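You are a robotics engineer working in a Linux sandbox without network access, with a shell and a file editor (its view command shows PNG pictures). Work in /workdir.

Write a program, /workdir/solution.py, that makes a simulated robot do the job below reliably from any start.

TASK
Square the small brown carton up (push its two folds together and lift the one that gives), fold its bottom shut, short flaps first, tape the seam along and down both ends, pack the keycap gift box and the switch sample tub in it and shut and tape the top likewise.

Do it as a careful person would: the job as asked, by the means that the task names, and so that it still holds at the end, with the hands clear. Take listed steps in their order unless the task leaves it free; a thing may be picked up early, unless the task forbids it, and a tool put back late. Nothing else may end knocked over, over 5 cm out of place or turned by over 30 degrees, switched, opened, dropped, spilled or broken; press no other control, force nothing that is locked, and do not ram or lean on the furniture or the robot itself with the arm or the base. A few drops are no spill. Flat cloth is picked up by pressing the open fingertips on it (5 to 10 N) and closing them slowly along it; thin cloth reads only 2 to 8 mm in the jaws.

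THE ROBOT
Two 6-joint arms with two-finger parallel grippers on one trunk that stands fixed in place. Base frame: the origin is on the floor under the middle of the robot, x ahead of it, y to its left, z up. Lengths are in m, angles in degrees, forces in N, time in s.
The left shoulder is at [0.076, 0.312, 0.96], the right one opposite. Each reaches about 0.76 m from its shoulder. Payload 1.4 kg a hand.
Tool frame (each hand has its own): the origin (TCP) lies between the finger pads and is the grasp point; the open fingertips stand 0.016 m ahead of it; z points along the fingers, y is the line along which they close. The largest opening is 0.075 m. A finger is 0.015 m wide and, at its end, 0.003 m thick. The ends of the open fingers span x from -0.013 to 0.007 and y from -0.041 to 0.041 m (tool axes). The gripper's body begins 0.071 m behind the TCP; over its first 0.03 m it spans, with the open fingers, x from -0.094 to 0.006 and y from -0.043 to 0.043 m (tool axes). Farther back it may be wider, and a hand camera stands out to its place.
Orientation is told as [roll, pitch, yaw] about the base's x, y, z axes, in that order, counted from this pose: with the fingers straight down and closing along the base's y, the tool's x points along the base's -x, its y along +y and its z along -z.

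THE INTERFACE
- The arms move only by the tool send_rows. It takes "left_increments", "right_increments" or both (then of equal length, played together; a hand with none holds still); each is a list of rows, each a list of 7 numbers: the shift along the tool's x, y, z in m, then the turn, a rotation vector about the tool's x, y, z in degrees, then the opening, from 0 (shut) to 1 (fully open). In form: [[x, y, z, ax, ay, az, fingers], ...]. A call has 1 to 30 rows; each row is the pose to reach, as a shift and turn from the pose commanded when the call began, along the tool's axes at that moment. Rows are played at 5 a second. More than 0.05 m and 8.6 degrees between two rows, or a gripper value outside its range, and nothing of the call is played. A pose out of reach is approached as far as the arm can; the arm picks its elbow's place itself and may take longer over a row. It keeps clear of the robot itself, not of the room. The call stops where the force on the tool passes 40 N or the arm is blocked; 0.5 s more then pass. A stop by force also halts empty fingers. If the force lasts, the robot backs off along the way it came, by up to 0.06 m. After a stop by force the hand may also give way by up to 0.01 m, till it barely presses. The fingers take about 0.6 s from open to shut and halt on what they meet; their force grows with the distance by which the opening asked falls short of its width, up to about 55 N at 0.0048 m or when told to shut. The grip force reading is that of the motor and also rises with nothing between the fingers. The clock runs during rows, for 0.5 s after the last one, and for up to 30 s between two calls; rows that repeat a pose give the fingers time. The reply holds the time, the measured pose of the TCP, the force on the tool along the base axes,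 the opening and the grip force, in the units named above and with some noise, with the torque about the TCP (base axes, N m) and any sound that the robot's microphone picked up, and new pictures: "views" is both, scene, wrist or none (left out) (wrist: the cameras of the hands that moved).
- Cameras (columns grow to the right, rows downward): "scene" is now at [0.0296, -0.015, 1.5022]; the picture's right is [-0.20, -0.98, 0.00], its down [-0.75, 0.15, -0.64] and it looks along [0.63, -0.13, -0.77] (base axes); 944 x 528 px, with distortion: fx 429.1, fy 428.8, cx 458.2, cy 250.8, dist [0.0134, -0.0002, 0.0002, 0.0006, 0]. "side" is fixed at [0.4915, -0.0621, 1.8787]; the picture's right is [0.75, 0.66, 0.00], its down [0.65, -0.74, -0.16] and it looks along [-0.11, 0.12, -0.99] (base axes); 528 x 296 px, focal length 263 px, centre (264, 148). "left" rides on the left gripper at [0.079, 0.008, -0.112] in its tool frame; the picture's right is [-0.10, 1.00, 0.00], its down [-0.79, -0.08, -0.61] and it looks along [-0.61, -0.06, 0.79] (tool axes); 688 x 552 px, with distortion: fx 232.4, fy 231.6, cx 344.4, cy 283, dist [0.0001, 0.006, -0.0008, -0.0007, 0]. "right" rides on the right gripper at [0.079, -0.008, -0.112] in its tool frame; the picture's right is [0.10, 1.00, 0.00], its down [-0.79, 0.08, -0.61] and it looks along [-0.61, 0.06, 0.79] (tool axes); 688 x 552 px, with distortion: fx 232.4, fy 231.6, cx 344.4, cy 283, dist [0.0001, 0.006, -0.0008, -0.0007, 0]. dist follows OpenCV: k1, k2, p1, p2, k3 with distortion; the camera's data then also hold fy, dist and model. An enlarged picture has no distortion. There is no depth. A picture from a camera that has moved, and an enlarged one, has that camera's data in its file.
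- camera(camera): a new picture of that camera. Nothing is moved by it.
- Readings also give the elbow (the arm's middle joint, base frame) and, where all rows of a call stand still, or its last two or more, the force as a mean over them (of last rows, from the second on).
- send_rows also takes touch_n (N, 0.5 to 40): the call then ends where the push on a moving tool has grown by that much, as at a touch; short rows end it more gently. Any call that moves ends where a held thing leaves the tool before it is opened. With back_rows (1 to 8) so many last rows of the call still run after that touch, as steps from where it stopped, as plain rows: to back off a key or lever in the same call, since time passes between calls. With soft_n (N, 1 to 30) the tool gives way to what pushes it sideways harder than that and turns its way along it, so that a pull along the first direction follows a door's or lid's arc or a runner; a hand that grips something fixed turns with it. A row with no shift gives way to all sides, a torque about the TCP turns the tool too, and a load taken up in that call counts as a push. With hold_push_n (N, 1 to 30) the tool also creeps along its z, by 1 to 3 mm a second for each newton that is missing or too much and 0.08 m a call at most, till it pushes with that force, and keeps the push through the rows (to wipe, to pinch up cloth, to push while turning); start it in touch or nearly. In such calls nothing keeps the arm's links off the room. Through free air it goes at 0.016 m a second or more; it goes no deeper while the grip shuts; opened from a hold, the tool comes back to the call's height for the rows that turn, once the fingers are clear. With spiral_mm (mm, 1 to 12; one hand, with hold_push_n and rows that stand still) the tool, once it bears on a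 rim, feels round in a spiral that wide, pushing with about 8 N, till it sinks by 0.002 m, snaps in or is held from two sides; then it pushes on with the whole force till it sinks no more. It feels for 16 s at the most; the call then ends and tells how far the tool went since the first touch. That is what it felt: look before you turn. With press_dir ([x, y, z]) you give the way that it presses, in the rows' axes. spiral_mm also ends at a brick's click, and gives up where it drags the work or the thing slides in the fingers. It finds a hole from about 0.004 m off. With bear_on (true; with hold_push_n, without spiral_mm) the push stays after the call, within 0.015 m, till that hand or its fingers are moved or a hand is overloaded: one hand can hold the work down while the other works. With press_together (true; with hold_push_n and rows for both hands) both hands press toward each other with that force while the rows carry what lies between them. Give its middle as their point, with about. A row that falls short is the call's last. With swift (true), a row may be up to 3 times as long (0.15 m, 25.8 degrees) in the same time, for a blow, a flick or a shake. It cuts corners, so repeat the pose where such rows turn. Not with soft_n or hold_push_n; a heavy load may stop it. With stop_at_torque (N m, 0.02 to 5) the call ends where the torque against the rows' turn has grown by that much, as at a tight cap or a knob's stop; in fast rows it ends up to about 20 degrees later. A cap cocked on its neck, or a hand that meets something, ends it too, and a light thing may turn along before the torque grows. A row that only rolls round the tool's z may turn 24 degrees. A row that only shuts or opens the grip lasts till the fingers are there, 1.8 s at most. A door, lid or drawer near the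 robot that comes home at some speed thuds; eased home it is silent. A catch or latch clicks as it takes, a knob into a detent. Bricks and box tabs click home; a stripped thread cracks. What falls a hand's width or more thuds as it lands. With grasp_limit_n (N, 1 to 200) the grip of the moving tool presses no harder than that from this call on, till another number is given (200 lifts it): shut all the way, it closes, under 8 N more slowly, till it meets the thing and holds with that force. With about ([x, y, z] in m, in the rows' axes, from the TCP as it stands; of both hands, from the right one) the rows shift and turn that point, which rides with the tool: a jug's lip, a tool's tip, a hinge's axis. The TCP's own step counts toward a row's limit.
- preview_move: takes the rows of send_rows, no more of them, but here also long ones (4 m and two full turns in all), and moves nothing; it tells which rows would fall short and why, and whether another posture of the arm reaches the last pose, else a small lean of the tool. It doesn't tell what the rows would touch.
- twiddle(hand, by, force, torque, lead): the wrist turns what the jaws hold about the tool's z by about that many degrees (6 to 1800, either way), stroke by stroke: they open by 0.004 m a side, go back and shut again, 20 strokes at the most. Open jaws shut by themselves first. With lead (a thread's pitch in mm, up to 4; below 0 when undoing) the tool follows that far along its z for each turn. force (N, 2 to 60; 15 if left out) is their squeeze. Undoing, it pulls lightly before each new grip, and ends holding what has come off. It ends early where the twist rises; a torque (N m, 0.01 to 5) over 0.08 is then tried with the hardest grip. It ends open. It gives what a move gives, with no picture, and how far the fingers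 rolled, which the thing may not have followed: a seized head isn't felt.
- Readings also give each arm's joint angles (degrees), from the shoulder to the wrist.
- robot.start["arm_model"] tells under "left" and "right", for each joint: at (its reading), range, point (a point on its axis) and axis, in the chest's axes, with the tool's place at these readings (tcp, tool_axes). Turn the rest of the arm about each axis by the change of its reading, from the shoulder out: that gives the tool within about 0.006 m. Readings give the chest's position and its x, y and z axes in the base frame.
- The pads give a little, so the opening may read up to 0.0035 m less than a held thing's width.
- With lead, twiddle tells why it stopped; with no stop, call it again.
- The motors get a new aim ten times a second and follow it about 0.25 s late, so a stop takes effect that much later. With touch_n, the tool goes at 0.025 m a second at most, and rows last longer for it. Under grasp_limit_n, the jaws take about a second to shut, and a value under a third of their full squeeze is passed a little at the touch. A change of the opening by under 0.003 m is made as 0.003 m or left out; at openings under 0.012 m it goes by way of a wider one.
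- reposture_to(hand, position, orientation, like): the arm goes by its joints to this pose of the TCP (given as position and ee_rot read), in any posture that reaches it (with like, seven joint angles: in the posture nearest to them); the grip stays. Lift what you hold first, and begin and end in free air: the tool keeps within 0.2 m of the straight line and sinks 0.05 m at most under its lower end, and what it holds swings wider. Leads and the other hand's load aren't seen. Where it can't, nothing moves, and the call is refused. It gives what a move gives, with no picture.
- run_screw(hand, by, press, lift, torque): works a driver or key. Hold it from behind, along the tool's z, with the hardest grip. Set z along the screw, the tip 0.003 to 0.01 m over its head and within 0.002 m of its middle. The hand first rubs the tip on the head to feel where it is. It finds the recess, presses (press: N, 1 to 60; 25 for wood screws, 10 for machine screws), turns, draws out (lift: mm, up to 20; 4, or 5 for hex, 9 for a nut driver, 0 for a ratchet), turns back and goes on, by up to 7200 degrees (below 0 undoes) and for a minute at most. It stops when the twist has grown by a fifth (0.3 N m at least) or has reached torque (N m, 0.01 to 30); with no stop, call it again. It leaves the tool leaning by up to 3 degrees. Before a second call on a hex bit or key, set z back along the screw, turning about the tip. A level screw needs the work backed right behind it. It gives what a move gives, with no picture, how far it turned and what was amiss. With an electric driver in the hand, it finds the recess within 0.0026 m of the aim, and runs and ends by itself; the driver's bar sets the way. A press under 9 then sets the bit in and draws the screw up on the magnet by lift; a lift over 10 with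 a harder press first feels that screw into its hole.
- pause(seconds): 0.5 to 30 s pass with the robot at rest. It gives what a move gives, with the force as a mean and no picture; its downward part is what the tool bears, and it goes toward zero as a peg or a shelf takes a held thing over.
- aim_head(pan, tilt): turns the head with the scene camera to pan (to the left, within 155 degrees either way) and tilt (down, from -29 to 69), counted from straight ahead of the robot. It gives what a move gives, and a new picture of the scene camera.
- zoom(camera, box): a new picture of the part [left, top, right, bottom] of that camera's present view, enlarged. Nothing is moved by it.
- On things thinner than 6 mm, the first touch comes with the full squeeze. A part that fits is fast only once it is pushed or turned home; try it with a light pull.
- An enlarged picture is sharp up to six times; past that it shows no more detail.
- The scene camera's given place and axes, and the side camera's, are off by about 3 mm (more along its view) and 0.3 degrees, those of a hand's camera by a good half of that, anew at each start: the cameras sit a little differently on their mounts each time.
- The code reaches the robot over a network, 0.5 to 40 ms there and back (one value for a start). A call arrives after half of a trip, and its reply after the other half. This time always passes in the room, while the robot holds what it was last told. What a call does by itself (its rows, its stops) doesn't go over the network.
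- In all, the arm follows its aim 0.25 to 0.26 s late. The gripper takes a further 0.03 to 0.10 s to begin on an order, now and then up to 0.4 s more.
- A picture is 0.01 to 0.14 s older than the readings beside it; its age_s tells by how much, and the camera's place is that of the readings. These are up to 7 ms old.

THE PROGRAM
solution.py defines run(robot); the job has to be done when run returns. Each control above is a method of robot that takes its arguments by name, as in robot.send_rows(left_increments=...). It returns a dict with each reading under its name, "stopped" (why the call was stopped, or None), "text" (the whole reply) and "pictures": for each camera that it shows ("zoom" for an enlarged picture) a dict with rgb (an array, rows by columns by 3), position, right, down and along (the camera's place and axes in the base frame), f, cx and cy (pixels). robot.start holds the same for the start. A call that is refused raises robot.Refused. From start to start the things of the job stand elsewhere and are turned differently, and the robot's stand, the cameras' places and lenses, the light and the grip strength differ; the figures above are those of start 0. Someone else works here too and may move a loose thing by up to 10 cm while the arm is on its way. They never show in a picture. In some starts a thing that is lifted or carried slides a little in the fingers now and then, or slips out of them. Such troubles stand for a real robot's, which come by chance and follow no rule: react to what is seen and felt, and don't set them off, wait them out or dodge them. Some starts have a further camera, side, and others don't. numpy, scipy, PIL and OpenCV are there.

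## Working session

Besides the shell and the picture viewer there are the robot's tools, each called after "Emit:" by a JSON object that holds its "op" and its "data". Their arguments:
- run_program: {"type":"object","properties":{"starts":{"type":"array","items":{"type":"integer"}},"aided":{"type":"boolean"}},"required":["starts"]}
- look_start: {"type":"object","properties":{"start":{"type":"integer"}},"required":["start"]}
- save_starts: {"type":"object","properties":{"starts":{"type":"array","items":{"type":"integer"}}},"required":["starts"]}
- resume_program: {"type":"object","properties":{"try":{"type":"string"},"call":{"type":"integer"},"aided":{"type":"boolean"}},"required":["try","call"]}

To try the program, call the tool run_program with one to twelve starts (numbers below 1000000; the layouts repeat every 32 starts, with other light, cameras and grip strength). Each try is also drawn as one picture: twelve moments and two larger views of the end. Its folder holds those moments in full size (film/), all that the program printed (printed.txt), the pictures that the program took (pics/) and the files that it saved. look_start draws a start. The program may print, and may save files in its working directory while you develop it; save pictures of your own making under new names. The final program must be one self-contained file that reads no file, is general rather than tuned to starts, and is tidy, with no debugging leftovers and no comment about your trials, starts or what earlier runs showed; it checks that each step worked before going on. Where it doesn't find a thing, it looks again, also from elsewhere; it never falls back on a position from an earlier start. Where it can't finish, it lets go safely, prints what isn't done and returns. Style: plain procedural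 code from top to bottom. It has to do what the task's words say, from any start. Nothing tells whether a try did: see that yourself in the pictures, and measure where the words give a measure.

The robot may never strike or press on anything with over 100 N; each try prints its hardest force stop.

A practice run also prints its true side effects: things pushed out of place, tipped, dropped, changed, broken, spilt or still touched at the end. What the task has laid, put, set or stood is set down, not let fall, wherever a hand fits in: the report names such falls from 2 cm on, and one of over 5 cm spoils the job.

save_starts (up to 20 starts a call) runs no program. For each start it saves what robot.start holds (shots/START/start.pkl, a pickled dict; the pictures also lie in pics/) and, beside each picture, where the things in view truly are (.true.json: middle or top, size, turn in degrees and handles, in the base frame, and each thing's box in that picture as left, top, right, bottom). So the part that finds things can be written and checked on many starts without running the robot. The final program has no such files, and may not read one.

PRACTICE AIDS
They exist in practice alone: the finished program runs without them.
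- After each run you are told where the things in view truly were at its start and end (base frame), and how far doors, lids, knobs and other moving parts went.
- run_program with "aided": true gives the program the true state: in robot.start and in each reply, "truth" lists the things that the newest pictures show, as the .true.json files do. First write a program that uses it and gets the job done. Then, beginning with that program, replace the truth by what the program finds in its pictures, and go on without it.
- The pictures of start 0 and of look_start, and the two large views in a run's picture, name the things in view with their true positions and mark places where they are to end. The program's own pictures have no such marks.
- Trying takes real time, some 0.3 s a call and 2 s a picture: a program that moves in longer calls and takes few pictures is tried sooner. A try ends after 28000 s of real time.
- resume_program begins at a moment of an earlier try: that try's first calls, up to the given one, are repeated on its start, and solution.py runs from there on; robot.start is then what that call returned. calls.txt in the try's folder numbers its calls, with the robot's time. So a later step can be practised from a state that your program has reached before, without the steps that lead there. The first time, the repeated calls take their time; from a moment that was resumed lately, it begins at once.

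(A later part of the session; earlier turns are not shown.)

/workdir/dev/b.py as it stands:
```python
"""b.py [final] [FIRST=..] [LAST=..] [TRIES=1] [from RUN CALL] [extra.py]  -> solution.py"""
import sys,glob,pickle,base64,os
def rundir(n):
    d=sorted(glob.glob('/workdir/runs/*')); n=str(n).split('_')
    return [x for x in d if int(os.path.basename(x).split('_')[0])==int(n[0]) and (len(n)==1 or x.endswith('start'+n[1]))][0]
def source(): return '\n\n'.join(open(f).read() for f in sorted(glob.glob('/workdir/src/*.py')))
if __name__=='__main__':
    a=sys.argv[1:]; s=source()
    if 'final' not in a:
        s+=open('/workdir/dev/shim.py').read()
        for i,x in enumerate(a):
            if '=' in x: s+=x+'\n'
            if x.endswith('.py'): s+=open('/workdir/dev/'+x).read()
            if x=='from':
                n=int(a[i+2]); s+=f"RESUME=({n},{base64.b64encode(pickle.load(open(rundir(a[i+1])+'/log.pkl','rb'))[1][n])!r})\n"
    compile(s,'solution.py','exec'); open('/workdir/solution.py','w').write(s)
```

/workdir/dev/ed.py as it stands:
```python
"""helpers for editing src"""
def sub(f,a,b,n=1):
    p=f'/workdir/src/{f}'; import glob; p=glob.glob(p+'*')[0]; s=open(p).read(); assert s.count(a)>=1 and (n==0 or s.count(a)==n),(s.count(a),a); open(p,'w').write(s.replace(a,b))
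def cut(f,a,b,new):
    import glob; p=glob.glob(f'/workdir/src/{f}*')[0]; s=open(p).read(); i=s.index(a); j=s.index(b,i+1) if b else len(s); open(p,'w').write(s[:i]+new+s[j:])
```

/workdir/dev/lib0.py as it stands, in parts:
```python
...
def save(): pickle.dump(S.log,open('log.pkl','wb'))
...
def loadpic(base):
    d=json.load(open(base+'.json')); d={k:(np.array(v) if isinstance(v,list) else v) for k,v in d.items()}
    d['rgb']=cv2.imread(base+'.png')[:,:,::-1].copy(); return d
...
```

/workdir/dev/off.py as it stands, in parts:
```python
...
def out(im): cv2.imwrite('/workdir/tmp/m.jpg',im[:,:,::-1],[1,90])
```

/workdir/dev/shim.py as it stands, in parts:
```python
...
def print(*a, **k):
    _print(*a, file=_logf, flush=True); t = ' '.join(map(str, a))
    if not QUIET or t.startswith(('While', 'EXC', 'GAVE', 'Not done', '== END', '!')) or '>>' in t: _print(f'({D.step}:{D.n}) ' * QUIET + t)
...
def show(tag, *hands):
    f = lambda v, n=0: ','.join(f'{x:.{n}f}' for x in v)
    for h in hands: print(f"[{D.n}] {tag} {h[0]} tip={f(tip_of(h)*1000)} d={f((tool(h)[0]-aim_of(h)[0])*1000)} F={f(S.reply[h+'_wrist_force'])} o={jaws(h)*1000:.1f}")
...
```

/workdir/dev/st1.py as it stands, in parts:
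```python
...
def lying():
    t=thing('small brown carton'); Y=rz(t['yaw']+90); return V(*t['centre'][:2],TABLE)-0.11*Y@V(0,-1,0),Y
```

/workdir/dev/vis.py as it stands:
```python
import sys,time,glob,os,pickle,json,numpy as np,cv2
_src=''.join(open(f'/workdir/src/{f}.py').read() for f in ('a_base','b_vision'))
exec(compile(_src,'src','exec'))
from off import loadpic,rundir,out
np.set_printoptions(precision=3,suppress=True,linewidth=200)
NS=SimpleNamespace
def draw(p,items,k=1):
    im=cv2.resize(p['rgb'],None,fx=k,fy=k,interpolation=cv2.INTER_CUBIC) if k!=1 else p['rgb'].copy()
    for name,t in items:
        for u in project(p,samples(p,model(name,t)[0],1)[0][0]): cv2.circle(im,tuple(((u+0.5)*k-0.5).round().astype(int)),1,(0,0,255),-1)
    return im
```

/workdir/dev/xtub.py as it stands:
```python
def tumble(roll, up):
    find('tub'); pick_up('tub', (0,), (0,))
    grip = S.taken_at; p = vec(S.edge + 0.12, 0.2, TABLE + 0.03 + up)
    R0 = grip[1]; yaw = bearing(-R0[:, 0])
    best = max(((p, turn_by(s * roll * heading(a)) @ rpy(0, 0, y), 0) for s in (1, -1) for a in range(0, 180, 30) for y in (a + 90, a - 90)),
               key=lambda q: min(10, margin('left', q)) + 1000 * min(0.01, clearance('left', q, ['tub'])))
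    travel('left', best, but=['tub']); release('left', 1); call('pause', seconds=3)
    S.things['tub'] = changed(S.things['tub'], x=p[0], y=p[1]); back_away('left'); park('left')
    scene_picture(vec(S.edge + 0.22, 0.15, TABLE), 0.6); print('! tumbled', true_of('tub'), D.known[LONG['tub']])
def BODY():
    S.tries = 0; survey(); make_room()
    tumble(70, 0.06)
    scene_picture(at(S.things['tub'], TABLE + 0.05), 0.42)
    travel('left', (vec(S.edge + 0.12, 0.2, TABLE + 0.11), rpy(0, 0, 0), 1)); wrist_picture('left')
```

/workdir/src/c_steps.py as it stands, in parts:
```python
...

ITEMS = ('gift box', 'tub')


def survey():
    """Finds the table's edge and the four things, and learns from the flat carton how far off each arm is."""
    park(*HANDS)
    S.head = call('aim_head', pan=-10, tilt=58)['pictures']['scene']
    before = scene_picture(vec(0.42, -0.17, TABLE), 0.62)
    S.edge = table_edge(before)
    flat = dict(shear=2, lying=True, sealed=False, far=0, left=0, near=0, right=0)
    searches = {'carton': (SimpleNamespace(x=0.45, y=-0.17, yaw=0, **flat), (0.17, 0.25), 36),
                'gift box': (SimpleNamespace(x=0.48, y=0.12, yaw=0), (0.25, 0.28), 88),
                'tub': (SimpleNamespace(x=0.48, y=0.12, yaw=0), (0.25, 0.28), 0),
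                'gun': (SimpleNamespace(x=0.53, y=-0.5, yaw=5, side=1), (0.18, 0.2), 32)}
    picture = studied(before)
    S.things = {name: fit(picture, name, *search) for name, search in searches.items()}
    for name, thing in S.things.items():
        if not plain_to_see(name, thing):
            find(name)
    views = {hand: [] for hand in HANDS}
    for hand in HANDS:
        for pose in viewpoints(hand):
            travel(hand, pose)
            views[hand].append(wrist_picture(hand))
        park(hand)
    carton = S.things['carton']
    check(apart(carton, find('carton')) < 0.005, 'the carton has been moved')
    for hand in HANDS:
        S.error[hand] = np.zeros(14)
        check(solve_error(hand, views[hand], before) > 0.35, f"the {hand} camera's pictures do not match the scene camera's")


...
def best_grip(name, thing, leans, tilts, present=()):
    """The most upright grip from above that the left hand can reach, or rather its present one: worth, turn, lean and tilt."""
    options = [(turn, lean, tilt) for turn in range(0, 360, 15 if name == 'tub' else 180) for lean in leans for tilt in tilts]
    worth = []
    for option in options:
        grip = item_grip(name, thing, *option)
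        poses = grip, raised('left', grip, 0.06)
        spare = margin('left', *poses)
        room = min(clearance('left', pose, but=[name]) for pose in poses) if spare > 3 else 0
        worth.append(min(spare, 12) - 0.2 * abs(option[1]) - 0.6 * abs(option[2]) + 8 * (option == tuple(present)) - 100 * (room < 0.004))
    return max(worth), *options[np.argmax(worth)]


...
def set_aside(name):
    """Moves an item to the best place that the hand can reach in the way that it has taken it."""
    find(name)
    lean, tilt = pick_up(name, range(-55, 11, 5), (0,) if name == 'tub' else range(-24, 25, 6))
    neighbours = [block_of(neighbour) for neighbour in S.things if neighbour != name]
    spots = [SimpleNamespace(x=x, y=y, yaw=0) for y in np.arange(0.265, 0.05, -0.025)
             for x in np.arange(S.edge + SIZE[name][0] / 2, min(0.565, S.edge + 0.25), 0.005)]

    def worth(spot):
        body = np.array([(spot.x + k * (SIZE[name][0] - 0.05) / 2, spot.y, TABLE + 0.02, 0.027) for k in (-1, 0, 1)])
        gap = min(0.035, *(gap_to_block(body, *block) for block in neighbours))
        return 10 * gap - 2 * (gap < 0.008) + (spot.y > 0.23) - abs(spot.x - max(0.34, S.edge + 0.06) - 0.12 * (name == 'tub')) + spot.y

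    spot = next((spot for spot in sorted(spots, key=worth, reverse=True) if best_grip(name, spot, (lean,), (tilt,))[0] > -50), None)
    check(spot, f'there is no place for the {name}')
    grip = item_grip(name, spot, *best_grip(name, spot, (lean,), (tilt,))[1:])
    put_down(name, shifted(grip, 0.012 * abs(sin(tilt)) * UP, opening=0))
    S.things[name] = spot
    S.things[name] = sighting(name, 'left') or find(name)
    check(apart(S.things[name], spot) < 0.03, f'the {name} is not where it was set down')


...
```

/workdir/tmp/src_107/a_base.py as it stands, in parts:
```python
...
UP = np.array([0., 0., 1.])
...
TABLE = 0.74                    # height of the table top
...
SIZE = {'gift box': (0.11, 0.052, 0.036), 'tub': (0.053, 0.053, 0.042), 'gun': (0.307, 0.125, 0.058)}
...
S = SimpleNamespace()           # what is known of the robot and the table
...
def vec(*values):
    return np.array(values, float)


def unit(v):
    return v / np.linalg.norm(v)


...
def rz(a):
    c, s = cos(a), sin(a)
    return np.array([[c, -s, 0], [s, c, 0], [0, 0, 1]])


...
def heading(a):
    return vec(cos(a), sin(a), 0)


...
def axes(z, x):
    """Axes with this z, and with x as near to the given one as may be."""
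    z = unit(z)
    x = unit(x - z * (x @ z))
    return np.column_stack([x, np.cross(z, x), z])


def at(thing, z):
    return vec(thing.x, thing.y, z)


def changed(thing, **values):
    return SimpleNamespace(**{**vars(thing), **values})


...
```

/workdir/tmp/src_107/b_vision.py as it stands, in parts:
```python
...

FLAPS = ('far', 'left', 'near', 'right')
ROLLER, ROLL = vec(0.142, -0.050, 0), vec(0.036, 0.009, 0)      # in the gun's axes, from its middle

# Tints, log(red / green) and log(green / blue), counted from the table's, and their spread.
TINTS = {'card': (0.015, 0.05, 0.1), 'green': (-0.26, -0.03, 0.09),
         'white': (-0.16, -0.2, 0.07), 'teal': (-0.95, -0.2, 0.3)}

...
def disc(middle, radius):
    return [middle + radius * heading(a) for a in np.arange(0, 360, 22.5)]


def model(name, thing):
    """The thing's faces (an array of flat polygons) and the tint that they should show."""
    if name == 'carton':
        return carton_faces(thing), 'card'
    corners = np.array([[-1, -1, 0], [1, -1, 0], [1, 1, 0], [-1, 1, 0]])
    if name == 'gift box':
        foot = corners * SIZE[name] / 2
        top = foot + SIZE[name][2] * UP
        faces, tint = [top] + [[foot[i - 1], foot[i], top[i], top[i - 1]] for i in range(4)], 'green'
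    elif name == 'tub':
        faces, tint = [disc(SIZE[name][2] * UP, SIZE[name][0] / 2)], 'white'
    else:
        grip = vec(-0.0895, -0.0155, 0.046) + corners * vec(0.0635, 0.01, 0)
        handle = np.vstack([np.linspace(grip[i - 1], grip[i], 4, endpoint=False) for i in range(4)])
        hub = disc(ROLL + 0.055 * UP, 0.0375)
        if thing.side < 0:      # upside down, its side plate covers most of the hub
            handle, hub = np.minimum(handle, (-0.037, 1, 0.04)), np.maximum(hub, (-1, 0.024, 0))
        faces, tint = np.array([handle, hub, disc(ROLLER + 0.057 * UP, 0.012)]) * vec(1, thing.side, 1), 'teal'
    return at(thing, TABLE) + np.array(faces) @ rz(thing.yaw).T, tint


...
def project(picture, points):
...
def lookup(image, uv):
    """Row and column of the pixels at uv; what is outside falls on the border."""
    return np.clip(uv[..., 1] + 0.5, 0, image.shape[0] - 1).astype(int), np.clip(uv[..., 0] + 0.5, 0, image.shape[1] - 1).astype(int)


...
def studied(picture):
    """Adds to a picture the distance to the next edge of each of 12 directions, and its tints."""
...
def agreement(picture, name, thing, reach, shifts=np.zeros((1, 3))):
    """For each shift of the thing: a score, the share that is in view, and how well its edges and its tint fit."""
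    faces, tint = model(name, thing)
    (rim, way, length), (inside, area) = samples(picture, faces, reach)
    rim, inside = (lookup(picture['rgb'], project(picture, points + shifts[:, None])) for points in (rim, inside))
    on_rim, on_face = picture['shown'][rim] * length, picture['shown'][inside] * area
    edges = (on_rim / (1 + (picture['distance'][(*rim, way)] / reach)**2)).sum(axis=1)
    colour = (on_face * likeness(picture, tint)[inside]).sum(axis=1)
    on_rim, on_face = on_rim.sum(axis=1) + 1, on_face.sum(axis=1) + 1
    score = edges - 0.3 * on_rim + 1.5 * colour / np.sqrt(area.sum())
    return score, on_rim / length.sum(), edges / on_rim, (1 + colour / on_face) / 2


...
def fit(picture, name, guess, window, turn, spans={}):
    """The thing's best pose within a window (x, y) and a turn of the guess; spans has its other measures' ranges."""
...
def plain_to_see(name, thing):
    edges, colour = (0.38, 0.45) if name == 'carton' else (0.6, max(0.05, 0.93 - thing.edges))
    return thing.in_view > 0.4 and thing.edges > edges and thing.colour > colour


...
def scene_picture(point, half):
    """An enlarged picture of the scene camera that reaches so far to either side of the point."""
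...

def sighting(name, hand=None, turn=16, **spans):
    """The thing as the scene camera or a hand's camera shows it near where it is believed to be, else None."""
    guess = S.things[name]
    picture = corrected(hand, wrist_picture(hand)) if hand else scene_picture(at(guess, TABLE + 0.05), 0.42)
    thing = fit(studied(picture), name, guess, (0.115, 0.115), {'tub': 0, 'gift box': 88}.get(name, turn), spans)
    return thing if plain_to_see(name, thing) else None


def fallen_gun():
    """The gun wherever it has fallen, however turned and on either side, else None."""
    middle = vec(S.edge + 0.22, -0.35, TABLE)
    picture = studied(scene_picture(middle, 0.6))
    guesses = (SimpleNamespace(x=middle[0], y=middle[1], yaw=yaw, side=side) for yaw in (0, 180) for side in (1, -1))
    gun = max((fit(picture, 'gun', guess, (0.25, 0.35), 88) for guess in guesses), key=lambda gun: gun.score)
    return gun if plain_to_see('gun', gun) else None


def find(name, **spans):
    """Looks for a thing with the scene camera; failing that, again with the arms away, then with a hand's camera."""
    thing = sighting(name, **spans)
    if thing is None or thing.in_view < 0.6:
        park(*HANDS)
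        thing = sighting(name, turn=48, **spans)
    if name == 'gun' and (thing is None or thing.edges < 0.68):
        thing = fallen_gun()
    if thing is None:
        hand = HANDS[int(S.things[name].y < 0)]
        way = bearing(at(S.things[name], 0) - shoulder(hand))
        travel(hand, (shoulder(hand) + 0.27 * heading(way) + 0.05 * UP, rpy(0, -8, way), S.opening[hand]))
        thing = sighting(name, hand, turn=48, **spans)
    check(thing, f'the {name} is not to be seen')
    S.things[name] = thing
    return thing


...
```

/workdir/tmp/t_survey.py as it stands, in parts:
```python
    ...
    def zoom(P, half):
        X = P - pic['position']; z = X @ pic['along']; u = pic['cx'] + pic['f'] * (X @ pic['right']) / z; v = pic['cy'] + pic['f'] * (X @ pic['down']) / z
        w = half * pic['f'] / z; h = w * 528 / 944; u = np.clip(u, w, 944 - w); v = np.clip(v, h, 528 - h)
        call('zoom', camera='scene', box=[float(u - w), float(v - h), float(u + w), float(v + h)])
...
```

Emit:
{"op": "run_program", "data": {"starts": [140,130,141], "aided": true}}

```text
start 140: the program ran to its end; ended at 150 s after 91 calls; force stops 0; side effects: parcel switch tub was dropped, not set down; switch sample tub was let fall 6 cm into its place; picture: runs/110_start140/film.png
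truly, at the start (base frame, m): small brown carton middle [0.474, -0.109, 0.742], turned -98.0 degrees; keycap gift box middle [0.605, 0.106, 0.758], turned 85.0 degrees; small brown carton inside top [0.43, -0.103, 0.818], turned -98.0 degrees; switch sample tub middle [0.49, 0.088, 0.761], turned -166.0 degrees; folded green t-shirt middle [0.486, 0.414, 0.77], turned -89.0 degrees; folded green t-shirt middle [0.483, 0.405, 0.75], turned -91.0 degrees; teal tape gun middle [0.529, -0.577, 0.769], turned 1.0 degrees; small brown carton right bottom flap middle [0.365, -0.281, 0.744], turned to -0.0 degrees (shut 90.0, open 0.0); small brown carton right wall middle [0.449, -0.293, 0.744], turned to 2.0 degrees (shut 90.0, open 0.0); small brown carton back bottom flap middle [0.366, -0.246, 0.751], turned to 0.0 degrees (shut 90.0, open 0.0); small brown carton back wall middle [0.454, -0.258, 0.751], turned to 178.0 degrees (shut 90.0, open 0.0); small brown carton back top flap middle [0.542, -0.27, 0.751], turned to 0.0 degrees (shut 90.0, open 0.0)
truly, at the end (base frame, m): small brown carton middle [0.474, -0.109, 0.742], turned -98.0 degrees; keycap gift box middle [0.399, 0.263, 0.758], turned 3.0 degrees; small brown carton inside top [0.43, -0.103, 0.818], turned -98.0 degrees; switch sample tub middle [0.435, 0.21, 0.766], turned 4.0 degrees; folded green t-shirt middle [0.486, 0.414, 0.77], turned -89.0 degrees; folded green t-shirt middle [0.483, 0.405, 0.75], turned -91.0 degrees; small brown carton left bottom flap middle [0.395, -0.063, 0.748], turned to 0.0 degrees (shut 90.0, open 0.0); small brown carton left wall middle [0.479, -0.075, 0.748], turned to 2.0 degrees (shut 90.0, open 0.0); small brown carton left top flap middle [0.563, -0.086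, 0.748], turned to 0.0 degrees (shut 90.0, open 0.0); small brown carton front bottom flap middle [0.386, -0.097, 0.742], turned to 0.0 degrees (shut 90.0, open 0.0); mould leaflet middle [0.771, 0.26, 0.873], turned 90.0 degrees; small brown carton front top flap middle [0.562, -0.121, 0.742], turned to 0.0 degrees (shut 90.0, open 0.0); small brown carton right bottom flap middle [0.365, -0.281, 0.744], turned to -0.0 degrees (shut 90.0, open 0.0)
truly, parts that move: small brown carton right bottom flap turns from 90 (shut) to 0 (open) degrees: -0 at the start, -0 to -0 on the way, -0 at the end; small brown carton right wall turns from 90 (shut) to 0 (open) degrees: 2 at the start, 2 to 2 on the way, 2 at the end; small brown carton back bottom flap turns from 90 (shut) to 0 (open) degrees: 0 at the start, 0 to 0 on the way, 0 at the end; small brown carton back wall turns from 90 (shut) to 0 (open) degrees: 178 at the start, 178 to 178 on the way, 178 at the end; small brown carton back top flap turns from 90 (shut) to 0 (open) degrees: 0 at the start, 0 to 0 on the way, 0 at the end; small brown carton left bottom flap turns from 90 (shut) to 0 (open) degrees: 0 at the start, 0 to 0 on the way, 0 at the end; small brown carton front bottom flap turns from 90 (shut) to 0 (open) degrees: 0 at the start, 0 to 0 on the way, 0 at the end; small brown carton left wall turns from 90 (shut) to 0 (open) degrees: 2 at the start, 2 to 2 on the way, 2 at the end
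(0:88) ! tumbled  T 435,210,766 y4 t88 {'name': 'switch sample tub', 'centre': [0.435, 0.21, 0.766], 'size': [0.053, 0.053, 0.042], 'yaw': 4.0, 'tilt': 88, 'foot_top_z': [0.731, 0.801], 'n': 88}
(1:91) == END [91] t150

start 130: the program ran to its end; ended at 126 s after 76 calls; force stops 0; side effects: switch sample tub was let fall 5 cm into its place; picture: runs/110_start130/film.png
truly, at the start (base frame, m): small brown carton middle [0.405, -0.025, 0.742], turned -90.0 degrees; keycap gift box middle [0.365, 0.177, 0.758], turned -178.0 degrees; small brown carton inside top [0.36, -0.025, 0.818], turned -90.0 degrees; switch sample tub middle [0.477, 0.259, 0.761], turned 26.0 degrees; folded green t-shirt middle [0.386, 0.564, 0.77], turned -89.0 degrees; small brown carton back bottom flap middle [0.316, -0.175, 0.751], turned to 0.0 degrees (shut 90.0, open 0.0); folded green t-shirt middle [0.383, 0.555, 0.75], turned -91.0 degrees; small brown carton front bottom flap middle [0.316, -0.025, 0.742], turned to 0.0 degrees (shut 90.0, open 0.0); small brown carton left bottom flap middle [0.32, 0.01, 0.748], turned to 0.0 degrees (shut 90.0, open 0.0); small brown carton back wall middle [0.405, -0.175, 0.751], turned to 178.0 degrees (shut 90.0, open 0.0); small brown carton left wall middle [0.405, 0.01, 0.748], turned to 2.0 degrees (shut 90.0, open 0.0); small brown carton back top flap middle [0.494, -0.175, 0.751], turned to 0.0 degrees (shut 90.0, open 0.0); small brown carton front top flap middle [0.494, -0.025, 0.742], turned to 0.0 degrees (shut 90.0, open 0.0); small brown carton left top flap middle [0.49, 0.01, 0.748], turned to 0.0 degrees (shut 90.0, open 0.0); macro pad leaflet middle [0.671, -0.15, 0.873], turned 90.0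 degrees; teal tape gun middle [0.444, -0.441, 0.769], turned 10.0 degrees
truly, at the end (base frame, m): small brown carton middle [0.405, -0.025, 0.742], turned -90.0 degrees; keycap gift box middle [0.343, 0.265, 0.758], turned -179.0 degrees; small brown carton inside top [0.36, -0.025, 0.818], turned -90.0 degrees; switch sample tub middle [0.302, 0.204, 0.766], turned 165.0 degrees; small brown carton left bottom flap middle [0.32, 0.01, 0.748], turned to 0.0 degrees (shut 90.0, open 0.0); small brown carton left wall middle [0.405, 0.01, 0.748], turned to 2.0 degrees (shut 90.0, open 0.0); small brown carton front bottom flap middle [0.316, -0.025, 0.742], turned to 0.0 degrees (shut 90.0, open 0.0); small brown carton left top flap middle [0.49, 0.01, 0.748], turned to 0.0 degrees (shut 90.0, open 0.0); small brown carton front top flap middle [0.494, -0.025, 0.742], turned to 0.0 degrees (shut 90.0, open 0.0); folded green t-shirt middle [0.383, 0.555, 0.75], turned -91.0 degrees; folded green t-shirt middle [0.386, 0.564, 0.77], turned -89.0 degrees; small brown carton back bottom flap middle [0.316, -0.175, 0.751], turned to 0.0 degrees (shut 90.0, open 0.0); small brown carton back wall middle [0.405, -0.175, 0.751], turned to 178.0 degrees (shut 90.0, open 0.0); mould leaflet middle [0.671, 0.41, 0.873], turned 90.0 degrees; small brown carton back top flap middle [0.494, -0.175, 0.751], turned to 0.0 degrees (shut 90.0, open 0.0); teal tape gun middle [0.444, -0.441, 0.769], turned 10.0 degrees
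truly, parts that move: small brown carton back bottom flap turns from 90 (shut) to 0 (open) degrees: 0 at the start, 0 to 0 on the way, 0 at the end; small brown carton front bottom flap turns from 90 (shut) to 0 (open) degrees: 0 at the start, 0 to 0 on the way, 0 at the end; small brown carton left bottom flap turns from 90 (shut) to 0 (open) degrees: 0 at the start, 0 to 0 on the way, 0 at the end; small brown carton back wall turns from 90 (shut) to 0 (open) degrees: 178 at the start, 178 to 178 on the way, 178 at the end; small brown carton left wall turns from 90 (shut) to 0 (open) degrees: 2 at the start, 2 to 2 on the way, 2 at the end; small brown carton back top flap turns from 90 (shut) to 0 (open) degrees: 0 at the start, 0 to 0 on the way, 0 at the end; small brown carton front top flap turns from 90 (shut) to 0 (open) degrees: 0 at the start, 0 to 0 on the way, 0 at the end; small brown carton left top flap turns from 90 (shut) to 0 (open) degrees: 0 at the start, 0 to 0 on the way, 0 at the end
(0:73) ! tumbled  T 302,204,766 y165 t88 {'name': 'switch sample tub', 'centre': [0.302, 0.204, 0.766], 'size': [0.053, 0.053, 0.042], 'yaw': 165.0, 'tilt': 88, 'foot_top_z': [0.729, 0.803], 'n': 73}
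(1:76) == END [76] t126

start 141: the program ran to its end; ended at 141 s after 91 calls; force stops 0; side effects: parcel switch tub was dropped, not set down; switch sample tub was let fall 6 cm into its place; picture: runs/110_start141/film.png
truly, at the start (base frame, m): small brown carton middle [0.442, -0.211, 0.742], turned -94.0 degrees; keycap gift box middle [0.478, 0.118, 0.758], turned 12.0 degrees; small brown carton inside top [0.397, -0.208, 0.818], turned -94.0 degrees; switch sample tub middle [0.404, 0.019, 0.761], turned -163.0 degrees; small brown carton front bottom flap middle [0.353, -0.205, 0.742], turned to 0.0 degrees (shut 90.0, open 0.0); small brown carton left bottom flap middle [0.36, -0.17, 0.748], turned to 0.0 degrees (shut 90.0, open 0.0); folded green t-shirt middle [0.436, 0.414, 0.77], turned -89.0 degrees; small brown carton back bottom flap middle [0.342, -0.354, 0.751], turned to 0.0 degrees (shut 90.0, open 0.0); folded green t-shirt middle [0.433, 0.405, 0.75], turned -91.0 degrees; small brown carton left wall middle [0.444, -0.176, 0.748], turned to 2.0 degrees (shut 90.0, open 0.0); small brown carton back wall middle [0.43, -0.361, 0.751], turned to 178.0 degrees (shut 90.0, open 0.0); small brown carton front top flap middle [0.53, -0.218, 0.742], turned to 0.0 degrees (shut 90.0, open 0.0); small brown carton left top flap middle [0.529, -0.183, 0.748], turned to 0.0 degrees (shut 90.0, open 0.0); small brown carton back top flap middle [0.519, -0.368, 0.751], turned to 0.0 degrees (shut 90.0, open 0.0); macro pad leaflet middle [0.721, -0.3, 0.873], turned 90.0 degrees
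truly, at the end (base frame, m): small brown carton middle [0.442, -0.211, 0.742], turned -94.0 degrees; keycap gift box middle [0.346, 0.263, 0.758], turned 2.0 degrees; small brown carton inside top [0.397, -0.208, 0.818], turned -94.0 degrees; switch sample tub middle [0.35, 0.187, 0.766], turned -52.0 degrees; folded green t-shirt middle [0.436, 0.414, 0.77], turned -89.0 degrees; folded green t-shirt middle [0.433, 0.405, 0.75], turned -91.0 degrees; mould leaflet middle [0.721, 0.26, 0.873], turned 90.0 degrees; small brown carton right bottom flap middle [0.343, -0.389, 0.744], turned to -0.0 degrees (shut 90.0, open 0.0); small brown carton back bottom flap middle [0.342, -0.354, 0.751], turned to 0.0 degrees (shut 90.0, open 0.0); small brown carton left bottom flap middle [0.36, -0.17, 0.748], turned to 0.0 degrees (shut 90.0, open 0.0); small brown carton left wall middle [0.444, -0.176, 0.748], turned to 2.0 degrees (shut 90.0, open 0.0); small brown carton left top flap middle [0.529, -0.183, 0.748], turned to 0.0 degrees (shut 90.0, open 0.0); small brown carton front bottom flap middle [0.353, -0.205, 0.742], turned to 0.0 degrees (shut 90.0, open 0.0); small brown carton back wall middle [0.43, -0.361, 0.751], turned to 178.0 degrees (shut 90.0, open 0.0); teal tape gun middle [0.505, -0.635, 0.769], turned 11.0 degrees; small brown carton front top flap middle [0.53, -0.218, 0.742], turned to 0.0 degrees (shut 90.0, open 0.0)
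truly, parts that move: small brown carton front bottom flap turns from 90 (shut) to 0 (open) degrees: 0 at the start, 0 to 0 on the way, 0 at the end; small brown carton left bottom flap turns from 90 (shut) to 0 (open) degrees: 0 at the start, 0 to 0 on the way, 0 at the end; small brown carton back bottom flap turns from 90 (shut) to 0 (open) degrees: 0 at the start, 0 to 0 on the way, 0 at the end; small brown carton left wall turns from 90 (shut) to 0 (open) degrees: 2 at the start, 2 to 2 on the way, 2 at the end; small brown carton back wall turns from 90 (shut) to 0 (open) degrees: 178 at the start, 178 to 178 on the way, 178 at the end; small brown carton front top flap turns from 90 (shut) to 0 (open) degrees: 0 at the start, 0 to 0 on the way, 0 at the end; small brown carton left top flap turns from 90 (shut) to 0 (open) degrees: 0 at the start, 0 to 0 on the way, 0 at the end; small brown carton back top flap turns from 90 (shut) to 0 (open) degrees: 0 at the start, 0 to 0 on the way, 0 at the end
(0:88) ! tumbled  T 350,187,766 y-52 t88 {'name': 'switch sample tub', 'centre': [0.35, 0.187, 0.766], 'size': [0.053, 0.053, 0.042], 'yaw': -52.0, 'tilt': 88, 'foot_top_z': [0.728, 0.804], 'n': 88}
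(1:91) == END [91] t141
```

```bash
cd /workdir; python3 - <<'EOF'
import glob
from PIL import Image
W=Image.new('RGB',(1500,700))
for i,s in enumerate((140,130,141)):
    d=f'runs/110_start{s}/pics/'
    z=sorted(glob.glob(d+'*zoom.png'))[-1]; l=sorted(glob.glob(d+'*left.png'))[-1]
    a=Image.open(z); w,h=a.size; W.paste(a.crop((w//2-200,h//2-120,w//2+200,h//2+160)).resize((500,350)),(500*i,0))
    b=Image.open(l); W.paste(b.crop((144,80,544,360)).resize((500,350)),(500*i,350))
W.save('tmp/m.jpg',quality=90)
EOF
cat dev/refit.py
```

```text
"""refit.py RUN CALL...: fits again offline with the present code and draws the result"""
from vis import *
from b import rundir
def case(run,n):
    d=rundir(run); L=pickle.load(open(d+'/log.pkl','rb'))[0]; l=[l for l in L if l[0]==n and l[1]=='fit'][0]; S.edge=l[9]
    calls=[x for x in L if x[1] in('zoom','camera','aim_head')]; fs=sorted(f for f in glob.glob(d+'/pics/*.png') if not os.path.basename(f).startswith('000'))
    p=loadpic(fs[len(fs)-len(calls)+[x[0] for x in calls].index(n)][:-4]); p.update(l[8]); p['shown']=cv2.imdecode(l[7],0)
    return p,l
if __name__=='__main__':
    ims=[]
    for a in sys.argv[1:]:
        run,n=a.split(':'); p,l=case(run,int(n)); t0=time.time(); t=fit(studied(p),l[2],l[3],(0.115,0.115),{'tub':0,'gift box':88}.get(l[2],16),l[5])
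        print(a,{k:round(float(v),3) for k,v in vars(t).items() if k not in('lying','sealed') and v},round(time.time()-t0,1))
        p['rgb']=(p['rgb']*(0.6+0.4*p['shown'][...,None])).astype(np.uint8); im=draw(p,[(l[2],t)]); u=project(p,at(t,0.8)).astype(int); h=220 if l[2]=='carton' else 150
        im=cv2.copyMakeBorder(im,400,400,400,400,0); u=np.clip(u,0,900)+400; ims.append(cv2.resize(im[u[1]-int(h*.8):u[1]+int(h*.8),u[0]-h:u[0]+h],(440,352)))
    while len(ims)%3 and len(ims)>3: ims.append(0*ims[0])
    out(np.vstack([np.hstack(ims[i:i+3]) for i in range(0,len(ims),3)]))
```

View /workdir/tmp/m.jpg

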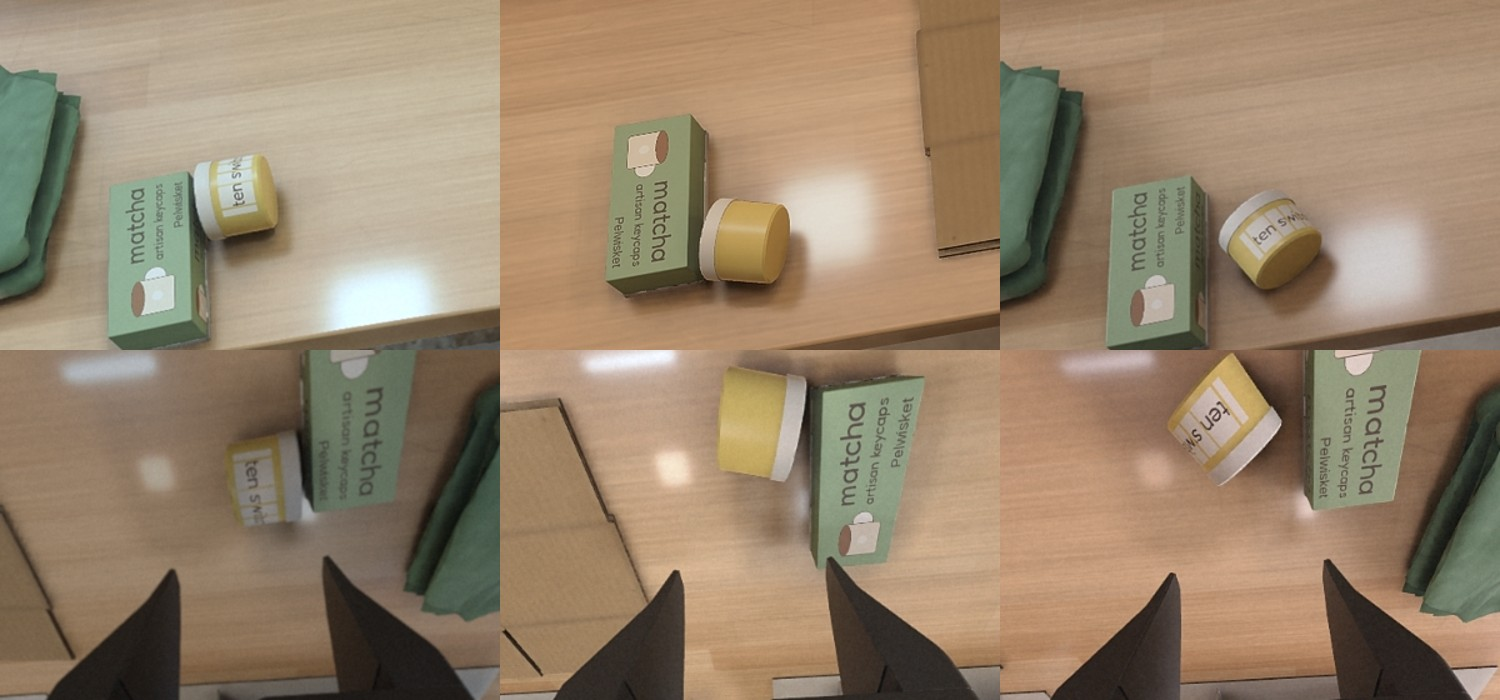

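```bash
cd /workdir/dev; cat vis.py | head -40; cat > e_.py <<'EOF'
from ed import *
sub('b', """TINTS = {'card': (0.015, 0.05, 0.1), 'green': (-0.26, -0.03, 0.09),
         'white': (-0.16, -0.2, 0.07), 'teal': (-0.95, -0.2, 0.3)}""",
"""TINTS = {'card': (0.015, 0.05, 0.1), 'green': (-0.26, -0.03, 0.09), 'white': (-0.16, -0.2, 0.07),
         'yellow': (-0.03, 0.55, 0.22), 'teal': (-0.95, -0.2, 0.3)}""")
sub('b', '''def model(name, thing):
    """The thing's faces (an array of flat polygons) and the tint that they should show."""''',
'''def tub_outline(tub, eye):
    """The outline of a tub that has fallen over, as a polygon across the line of sight."""
    axis, middle = (UP, 0.021 * UP) if tub.side else (heading(0), 0.026 * UP)
    sight = unit((at(tub, TABLE) - eye) @ rz(tub.yaw) + middle)
    ways = np.array(disc(0, 1)) @ (axes(sight, axis) @ rz(11)).T
    points = np.array([0.025 * unit(way - (way @ axis) * axis) + 0.021 * np.sign(way @ axis) * axis for way in ways])
    return middle + points - np.outer(points @ sight, sight)


def model(name, thing, eye):
    """The thing's faces (flat polygons) and the tint that they should show; its side is 1, -1 if upside down, 0 if lying."""''')
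sub('b', "        faces, tint = [disc(SIZE[name][2] * UP, SIZE[name][0] / 2)], 'white'\n",
 "        faces, tint = ([disc(SIZE[name][2] * UP, SIZE[name][0] / 2)], 'white') if thing.side > 0 else ([tub_outline(thing, eye)], 'yellow')\n")
sub('b', "faces, tint = model(name, thing)", "faces, tint = model(name, thing, picture['position'])")
sub('b', '''def sighting(name''', '''def is_round(name, thing):
    return name == 'tub' and thing.side != 0


def sighting(name''')
sub('b', "    thing = fit(studied(picture), name, guess, (0.115, 0.115), {'tub': 0, 'gift box': 88}.get(name, turn), spans)\n",
 "    thing = fit(studied(picture), name, guess, (0.115, 0.115), 0 if is_round(name, guess) else 88 if name in ITEMS else turn, spans)\n")
cut('b', "def fallen_gun", "def find(", '''def fallen(name):
    """The gun or an item wherever it has fallen, however turned and on whichever side, else None."""
    middle = vec(S.edge + 0.22, -0.35 if name == 'gun' else 0.15, TABLE)
    picture = studied(scene_picture(middle, 0.6))
    ways = {'gun': itertools.product((0, 180), (1, -1)), 'tub': ((0, 1), (0, -1), (0, 0)), 'gift box': ((0, 1),)}[name]
    guesses = (SimpleNamespace(x=middle[0], y=middle[1], yaw=yaw, side=side) for yaw, side in ways)
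    things = (fit(picture, name, guess, (0.25, 0.35), 0 if is_round(name, guess) else 88) for guess in guesses)
    return max((thing for thing in things if plain_to_see(name, thing)), key=lambda thing: thing.score, default=None)


''')
sub('b', """    if name == 'gun' and (thing is None or thing.edges < 0.68):
        thing = fallen_gun()""", """    if name != 'carton' and (thing is None or thing.edges < 0.68):
        thing = fallen(name)""")
sub('b', "FLAPS = ('far', 'left', 'near', 'right')\n", "ITEMS = ('gift box', 'tub')\nFLAPS = ('far', 'left', 'near', 'right')\n")
sub('c', "ITEMS = ('gift box', 'tub')\n\n\n", "")
sub('c', "SimpleNamespace(x=0.48, y=0.12, yaw=0)", "SimpleNamespace(x=0.48, y=0.12, yaw=0, side=1)", 2)
sub('c', "range(0, 360, 15 if name == 'tub' else 180)", "range(0, 360, 15 if is_round(name, thing) else 180)")
sub('c', "spots = [SimpleNamespace(x=x, y=y, yaw=0) for y", "spots = [changed(S.things[name], x=x, y=y, yaw=0) for y")
EOF
python3 e_.py; grep -n "model(" *.py | head; grep -n "fallen_gun" *.py ../src/*
```

```text
import sys,time,glob,os,pickle,json,numpy as np,cv2
_src=''.join(open(f'/workdir/src/{f}.py').read() for f in ('a_base','b_vision'))
exec(compile(_src,'src','exec'))
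from off import loadpic,rundir,out
np.set_printoptions(precision=3,suppress=True,linewidth=200)
NS=SimpleNamespace
def draw(p,items,k=1):
    im=cv2.resize(p['rgb'],None,fx=k,fy=k,interpolation=cv2.INTER_CUBIC) if k!=1 else p['rgb'].copy()
    for name,t in items:
        for u in project(p,samples(p,model(name,t)[0],1)[0][0]): cv2.circle(im,tuple(((u+0.5)*k-0.5).round().astype(int)),1,(0,0,255),-1)
    return im
e_.py:6:sub('b', '''def model(name, thing):
e_.py:17:def model(name, thing, eye):
e_.py:21:sub('b', "faces, tint = model(name, thing)", "faces, tint = model(name, thing, picture['position'])")
vis.py:10:        for u in project(p,samples(p,model(name,t)[0],1)[0][0]): cv2.circle(im,tuple(((u+0.5)*k-0.5).round().astype(int)),1,(0,0,255),-1)
e_.py:29:cut('b', "def fallen_gun", "def find(", '''def fallen(name):
e_.py:41:        thing = fallen_gun()""", """    if name != 'carton' and (thing is None or thing.edges < 0.68):
```

```bash
cd /workdir/dev; diff -r ../tmp/src_107 ../src | head -120; sed -i "s/model(name,t)\[0\]/model(name,t,p['position'])[0]/" vis.py
cat > tubv.py <<'EOF'
from vis import *
cases=[]
for s,e,T in ((140,.33,(435,210)),(130,.23,(302,204)),(141,.28,(350,187))):
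    d=f'/workdir/runs/110_start{s}/pics/'; z=sorted(glob.glob(d+'*zoom.png'))
    cases+=[(z[-2],e,T),(z[-1],e,T),(sorted(glob.glob(d+'*left.png'))[-1],e,T)]
cases+=[('/workdir/runs/108_start130/pics/438_zoom.png',.23,(568,338)),('/workdir/runs/108_start130/pics/442_left.png',.23,(568,338)),('/workdir/runs/108_start140/pics/004_zoom.png',.33,(490,88))]
ims=[]
for f,S.edge,T in cases:
    p=loadpic(f[:-4]); p['shown']=np.pad(np.ones(np.array(p['rgb'].shape[:2])-6,np.uint8),3); p=studied(p); best=[]
    wrist='left' in f
    for side in (1,-1,0):
        g=NS(x=T[0]/1000+.02,y=T[1]/1000-.02,yaw=0,side=side) if wrist else NS(x=S.edge+.22,y=.15,yaw=0,side=side)
        t0=time.time(); t=fit(p,'tub',g,(.115,.115) if wrist else (.25,.35),0 if side else 88); best.append(t)
    u=lookup(p['rgb'],project(p,at(best[2],TABLE+.026)))
    print(f[-26:],T,'|'.join(f" {t.side} {t.x*1000:.0f},{t.y*1000:.0f} y{t.yaw:.0f} s{t.score:.0f} e{t.edges:.2f} c{t.colour:.2f}{'*'*bool(plain_to_see('tub',t))}" for t in best), np.percentile(p['tint'][u[0]-10:u[0]+10,u[1]-10:u[1]+10].reshape(-1,2),80,axis=0).round(2))
    t=max(best,key=lambda t:t.score+1000*plain_to_see('tub',t)); im=cv2.copyMakeBorder(draw(p,[('tub',t)]),100,100,100,100,0); v=project(p,at(t,TABLE+.025)).astype(int)+100
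    ims.append(cv2.resize(im[v[1]-80:v[1]+80,v[0]-80:v[0]+80],(240,240)))
out(np.vstack([np.hstack(ims[i:i+6]) for i in (0,6)]))
EOF
python3 tubv.py
```

```text
diff -r ../tmp/src_107/b_vision.py ../src/b_vision.py
2a3
> ITEMS = ('gift box', 'tub')
7,8c8,9
< TINTS = {'card': (0.015, 0.05, 0.1), 'green': (-0.26, -0.03, 0.09),
<          'white': (-0.16, -0.2, 0.07), 'teal': (-0.95, -0.2, 0.3)}
---
> TINTS = {'card': (0.015, 0.05, 0.1), 'green': (-0.26, -0.03, 0.09), 'white': (-0.16, -0.2, 0.07),
>          'yellow': (-0.03, 0.55, 0.22), 'teal': (-0.95, -0.2, 0.3)}
48,49c49,59
< def model(name, thing):
<     """The thing's faces (an array of flat polygons) and the tint that they should show."""
---
> def tub_outline(tub, eye):
>     """The outline of a tub that has fallen over, as a polygon across the line of sight."""
>     axis, middle = (UP, 0.021 * UP) if tub.side else (heading(0), 0.026 * UP)
>     sight = unit((at(tub, TABLE) - eye) @ rz(tub.yaw) + middle)
>     ways = np.array(disc(0, 1)) @ (axes(sight, axis) @ rz(11)).T
>     points = np.array([0.025 * unit(way - (way @ axis) * axis) + 0.021 * np.sign(way @ axis) * axis for way in ways])
>     return middle + points - np.outer(points @ sight, sight)
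> 
> 
> def model(name, thing, eye):
>     """The thing's faces (flat polygons) and the tint that they should show; its side is 1, -1 if upside down, 0 if lying."""
58c68
<         faces, tint = [disc(SIZE[name][2] * UP, SIZE[name][0] / 2)], 'white'
---
>         faces, tint = ([disc(SIZE[name][2] * UP, SIZE[name][0] / 2)], 'white') if thing.side > 0 else ([tub_outline(thing, eye)], 'yellow')
152c162
<     faces, tint = model(name, thing)
---
>     faces, tint = model(name, thing, picture['position'])
262a273,276
> def is_round(name, thing):
>     return name == 'tub' and thing.side != 0
> 
> 
267c281
<     thing = fit(studied(picture), name, guess, (0.115, 0.115), {'tub': 0, 'gift box': 88}.get(name, turn), spans)
---
>     thing = fit(studied(picture), name, guess, (0.115, 0.115), 0 if is_round(name, guess) else 88 if name in ITEMS else turn, spans)
271,273c285,287
< def fallen_gun():
<     """The gun wherever it has fallen, however turned and on either side, else None."""
<     middle = vec(S.edge + 0.22, -0.35, TABLE)
---
> def fallen(name):
>     """The gun or an item wherever it has fallen, however turned and on whichever side, else None."""
>     middle = vec(S.edge + 0.22, -0.35 if name == 'gun' else 0.15, TABLE)
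275,277c289,292
<     guesses = (SimpleNamespace(x=middle[0], y=middle[1], yaw=yaw, side=side) for yaw in (0, 180) for side in (1, -1))
<     gun = max((fit(picture, 'gun', guess, (0.25, 0.35), 88) for guess in guesses), key=lambda gun: gun.score)
<     return gun if plain_to_see('gun', gun) else None
---
>     ways = {'gun': itertools.product((0, 180), (1, -1)), 'tub': ((0, 1), (0, -1), (0, 0)), 'gift box': ((0, 1),)}[name]
>     guesses = (SimpleNamespace(x=middle[0], y=middle[1], yaw=yaw, side=side) for yaw, side in ways)
>     things = (fit(picture, name, guess, (0.25, 0.35), 0 if is_round(name, guess) else 88) for guess in guesses)
>     return max((thing for thing in things if plain_to_see(name, thing)), key=lambda thing: thing.score, default=None)
286,287c301,302
<     if name == 'gun' and (thing is None or thing.edges < 0.68):
<         thing = fallen_gun()
---
>     if name != 'carton' and (thing is None or thing.edges < 0.68):
>         thing = fallen(name)
diff -r ../tmp/src_107/c_steps.py ../src/c_steps.py
3,5d2
< ITEMS = ('gift box', 'tub')
< 
< 
14,15c11,12
<                 'gift box': (SimpleNamespace(x=0.48, y=0.12, yaw=0), (0.25, 0.28), 88),
<                 'tub': (SimpleNamespace(x=0.48, y=0.12, yaw=0), (0.25, 0.28), 0),
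---
>                 'gift box': (SimpleNamespace(x=0.48, y=0.12, yaw=0, side=1), (0.25, 0.28), 88),
>                 'tub': (SimpleNamespace(x=0.48, y=0.12, yaw=0, side=1), (0.25, 0.28), 0),
99c96
<     options = [(turn, lean, tilt) for turn in range(0, 360, 15 if name == 'tub' else 180) for lean in leans for tilt in tilts]
---
>     options = [(turn, lean, tilt) for turn in range(0, 360, 15 if is_round(name, thing) else 180) for lean in leans for tilt in tilts]
111c108
<     """Takes an item with the left hand, which closes in on it by its own camera; gives the lean of the grip."""
---
>     """Takes an item with the left hand, which closes in on it by its own camera; gives the lean and tilt of the grip."""
133c130
<     return style[1]
---
>     return style[1:]
159c156
<     lean = pick_up(name, range(-55, 11, 5), (0,) if name == 'tub' else range(-24, 25, 6))
---
>     lean, tilt = pick_up(name, range(-55, 11, 5), (0,) if name == 'tub' else range(-24, 25, 6))
161c158
<     spots = [SimpleNamespace(x=x, y=y, yaw=0) for y in np.arange(0.265, 0.05, -0.025)
---
>     spots = [changed(S.things[name], x=x, y=y, yaw=0) for y in np.arange(0.265, 0.05, -0.025)
169c166
<     spot = next((spot for spot in sorted(spots, key=worth, reverse=True) if best_grip(name, spot, (lean,), (0,))[0] > -50), None)
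---
>     spot = next((spot for spot in sorted(spots, key=worth, reverse=True) if best_grip(name, spot, (lean,), (tilt,))[0] > -50), None)
171c168,169
<     put_down(name, shifted(item_grip(name, spot, *best_grip(name, spot, (lean,), (0,))[1:]), opening=0))
---
>     grip = item_grip(name, spot, *best_grip(name, spot, (lean,), (tilt,))[1:])
>     put_down(name, shifted(grip, 0.012 * abs(sin(tilt)) * UP, opening=0))
start140/pics/107_zoom.png (435, 210)  1 675,-141 y0 s31 e0.24 c0.91| -1 440,216 y0 s-3 e0.58 c0.13| 0 441,215 y92 s42 e0.84 c0.12* [-0.11 -0.13]
start140/pics/108_zoom.png (435, 210)  1 673,-139 y0 s45 e0.24 c0.95| -1 438,218 y0 s-14 e0.52 c0.16| 0 438,214 y-88 s59 e0.81 c0.18* [-0.11 -0.11]
start140/pics/110_left.png (435, 210)  1 432,218 y0 s37 e0.40 c0.57| -1 435,208 y0 s-35 e0.49 c0.08| 0 435,210 y90 s61 e0.89 c0.05* [-0.11 -0.02]
start130/pics/089_zoom.png (302, 204)  1 615,-45 y0 s32 e0.30 c0.84| -1 302,210 y0 s-1 e0.51 c0.24| 0 304,208 y78 s72 e0.87 c0.27* [-0.07  0.24]
start130/pics/090_zoom.png (302, 204)  1 570,-39 y0 s39 e0.25 c0.87| -1 698,189 y0 s12 e0.82 c0.50| 0 303,207 y74 s94 e0.86 c0.29* [-0.07  0.23]
start130/pics/093_left.png (302, 204)  1 222,140 y0 s27 e0.44 c0.80| -1 205,192 y0 s11 e0.55 c0.50| 0 299,196 y82 s59 e0.64 c0.33* [-0.06  0.23]
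start141/pics/107_zoom.png (350, 187)  1 745,-135 y0 s37 e0.31 c0.93| -1 351,194 y0 s22 e0.67 c0.20| 0 350,192 y37 s52 e0.82 c0.20* [-0.12 -0.06]
start141/pics/108_zoom.png (350, 187)  1 618,421 y0 s46 e0.19 c0.98| -1 351,193 y0 s26 e0.63 c0.24| 0 342,191 y-53 s113 e0.93 c0.31* [-0.   0.3]
start141/pics/111_left.png (350, 187)  1 358,192 y0 s6 e0.35 c0.47| -1 264,161 y0 s1 e0.45 c0.00| 0 350,186 y35 s46 e0.73 c0.14 [-0.12 -0.17]
start130/pics/438_zoom.png (568, 338)  1 570,-181 y0 s47 e0.26 c0.91| -1 570,340 y0 s128 e0.85 c0.54*| 0 566,338 y33 s141 e0.90 c0.53* [-0.04  0.33]
start130/pics/442_left.png (568, 338)  1 664,356 y0 s8 e0.32 c0.62| -1 536,357 y0 s59 e0.91 c0.42*| 0 531,354 y21 s62 e0.93 c0.43* [0.08 0.39]
start140/pics/004_zoom.png (490, 88)  1 495,90 y0 s111 e0.89 c0.91*| -1 498,92 y0 s4 e0.69 c0.06| 0 493,90 y14 s13 e0.74 c0.06 [-0.16 -0.22]
```

```bash
cd /workdir/dev; sed -i "s/'yellow': (-0.03, 0.55, 0.22)/'yellow': (-0.07, 0.28, 0.17)/" ../src/b_vision.py; python3 tubv.py | cut -c1-170
```

```text
start140/pics/107_zoom.png (435, 210)  1 675,-141 y0 s31 e0.24 c0.91| -1 441,216 y0 s24 e0.56 c0.36| 0 440,215 y90 s67 e0.81 c0.33* [-0.11 -0.12]
start140/pics/108_zoom.png (435, 210)  1 673,-139 y0 s45 e0.24 c0.95| -1 438,216 y0 s35 e0.53 c0.40| 0 438,214 y92 s109 e0.81 c0.46* [-0.11 -0.11]
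start140/pics/110_left.png (435, 210)  1 432,218 y0 s37 e0.40 c0.57| -1 434,208 y0 s2 e0.51 c0.26| 0 435,210 y90 s87 e0.89 c0.20* [-0.11 -0.02]
start130/pics/089_zoom.png (302, 204)  1 615,-45 y0 s32 e0.30 c0.84| -1 302,210 y0 s56 e0.51 c0.63| 0 304,208 y78 s133 e0.85 c0.71* [-0.07  0.24]
start130/pics/090_zoom.png (302, 204)  1 570,-39 y0 s39 e0.25 c0.87| -1 303,210 y0 s56 e0.43 c0.64| 0 300,198 y77 s139 e0.70 c0.72* [-0.03  0.26]
start130/pics/093_left.png (302, 204)  1 222,140 y0 s27 e0.44 c0.80| -1 300,199 y0 s69 e0.39 c0.73| 0 299,196 y82 s161 e0.64 c0.84* [-0.06  0.23]
start141/pics/107_zoom.png (350, 187)  1 745,-135 y0 s37 e0.31 c0.93| -1 350,195 y0 s41 e0.65 c0.35*| 0 344,190 y-49 s78 e0.78 c0.45* [-0.02  0.22]
start141/pics/108_zoom.png (350, 187)  1 618,421 y0 s46 e0.19 c0.98| -1 350,193 y0 s41 e0.61 c0.35*| 0 343,191 y-55 s123 e0.86 c0.46* [-0.02  0.26]
start141/pics/111_left.png (350, 187)  1 358,192 y0 s6 e0.35 c0.47| -1 353,186 y0 s8 e0.45 c0.36| 0 350,186 y35 s114 e0.73 c0.46* [-0.12 -0.17]
start130/pics/438_zoom.png (568, 338)  1 570,-181 y0 s47 e0.26 c0.91| -1 570,340 y0 s158 e0.85 c0.71*| 0 566,338 y33 s169 e0.89 c0.70* [-0.03  0.34]
start130/pics/442_left.png (568, 338)  1 664,356 y0 s8 e0.32 c0.62| -1 536,357 y0 s87 e0.91 c0.75*| 0 531,354 y21 s90 e0.93 c0.73* [0.08 0.39]
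start140/pics/004_zoom.png (490, 88)  1 495,90 y0 s111 e0.89 c0.91*| -1 497,89 y0 s16 e0.70 c0.15| 0 594,145 y-74 s31 e0.67 c0.30* [-0.12  0.16]
```

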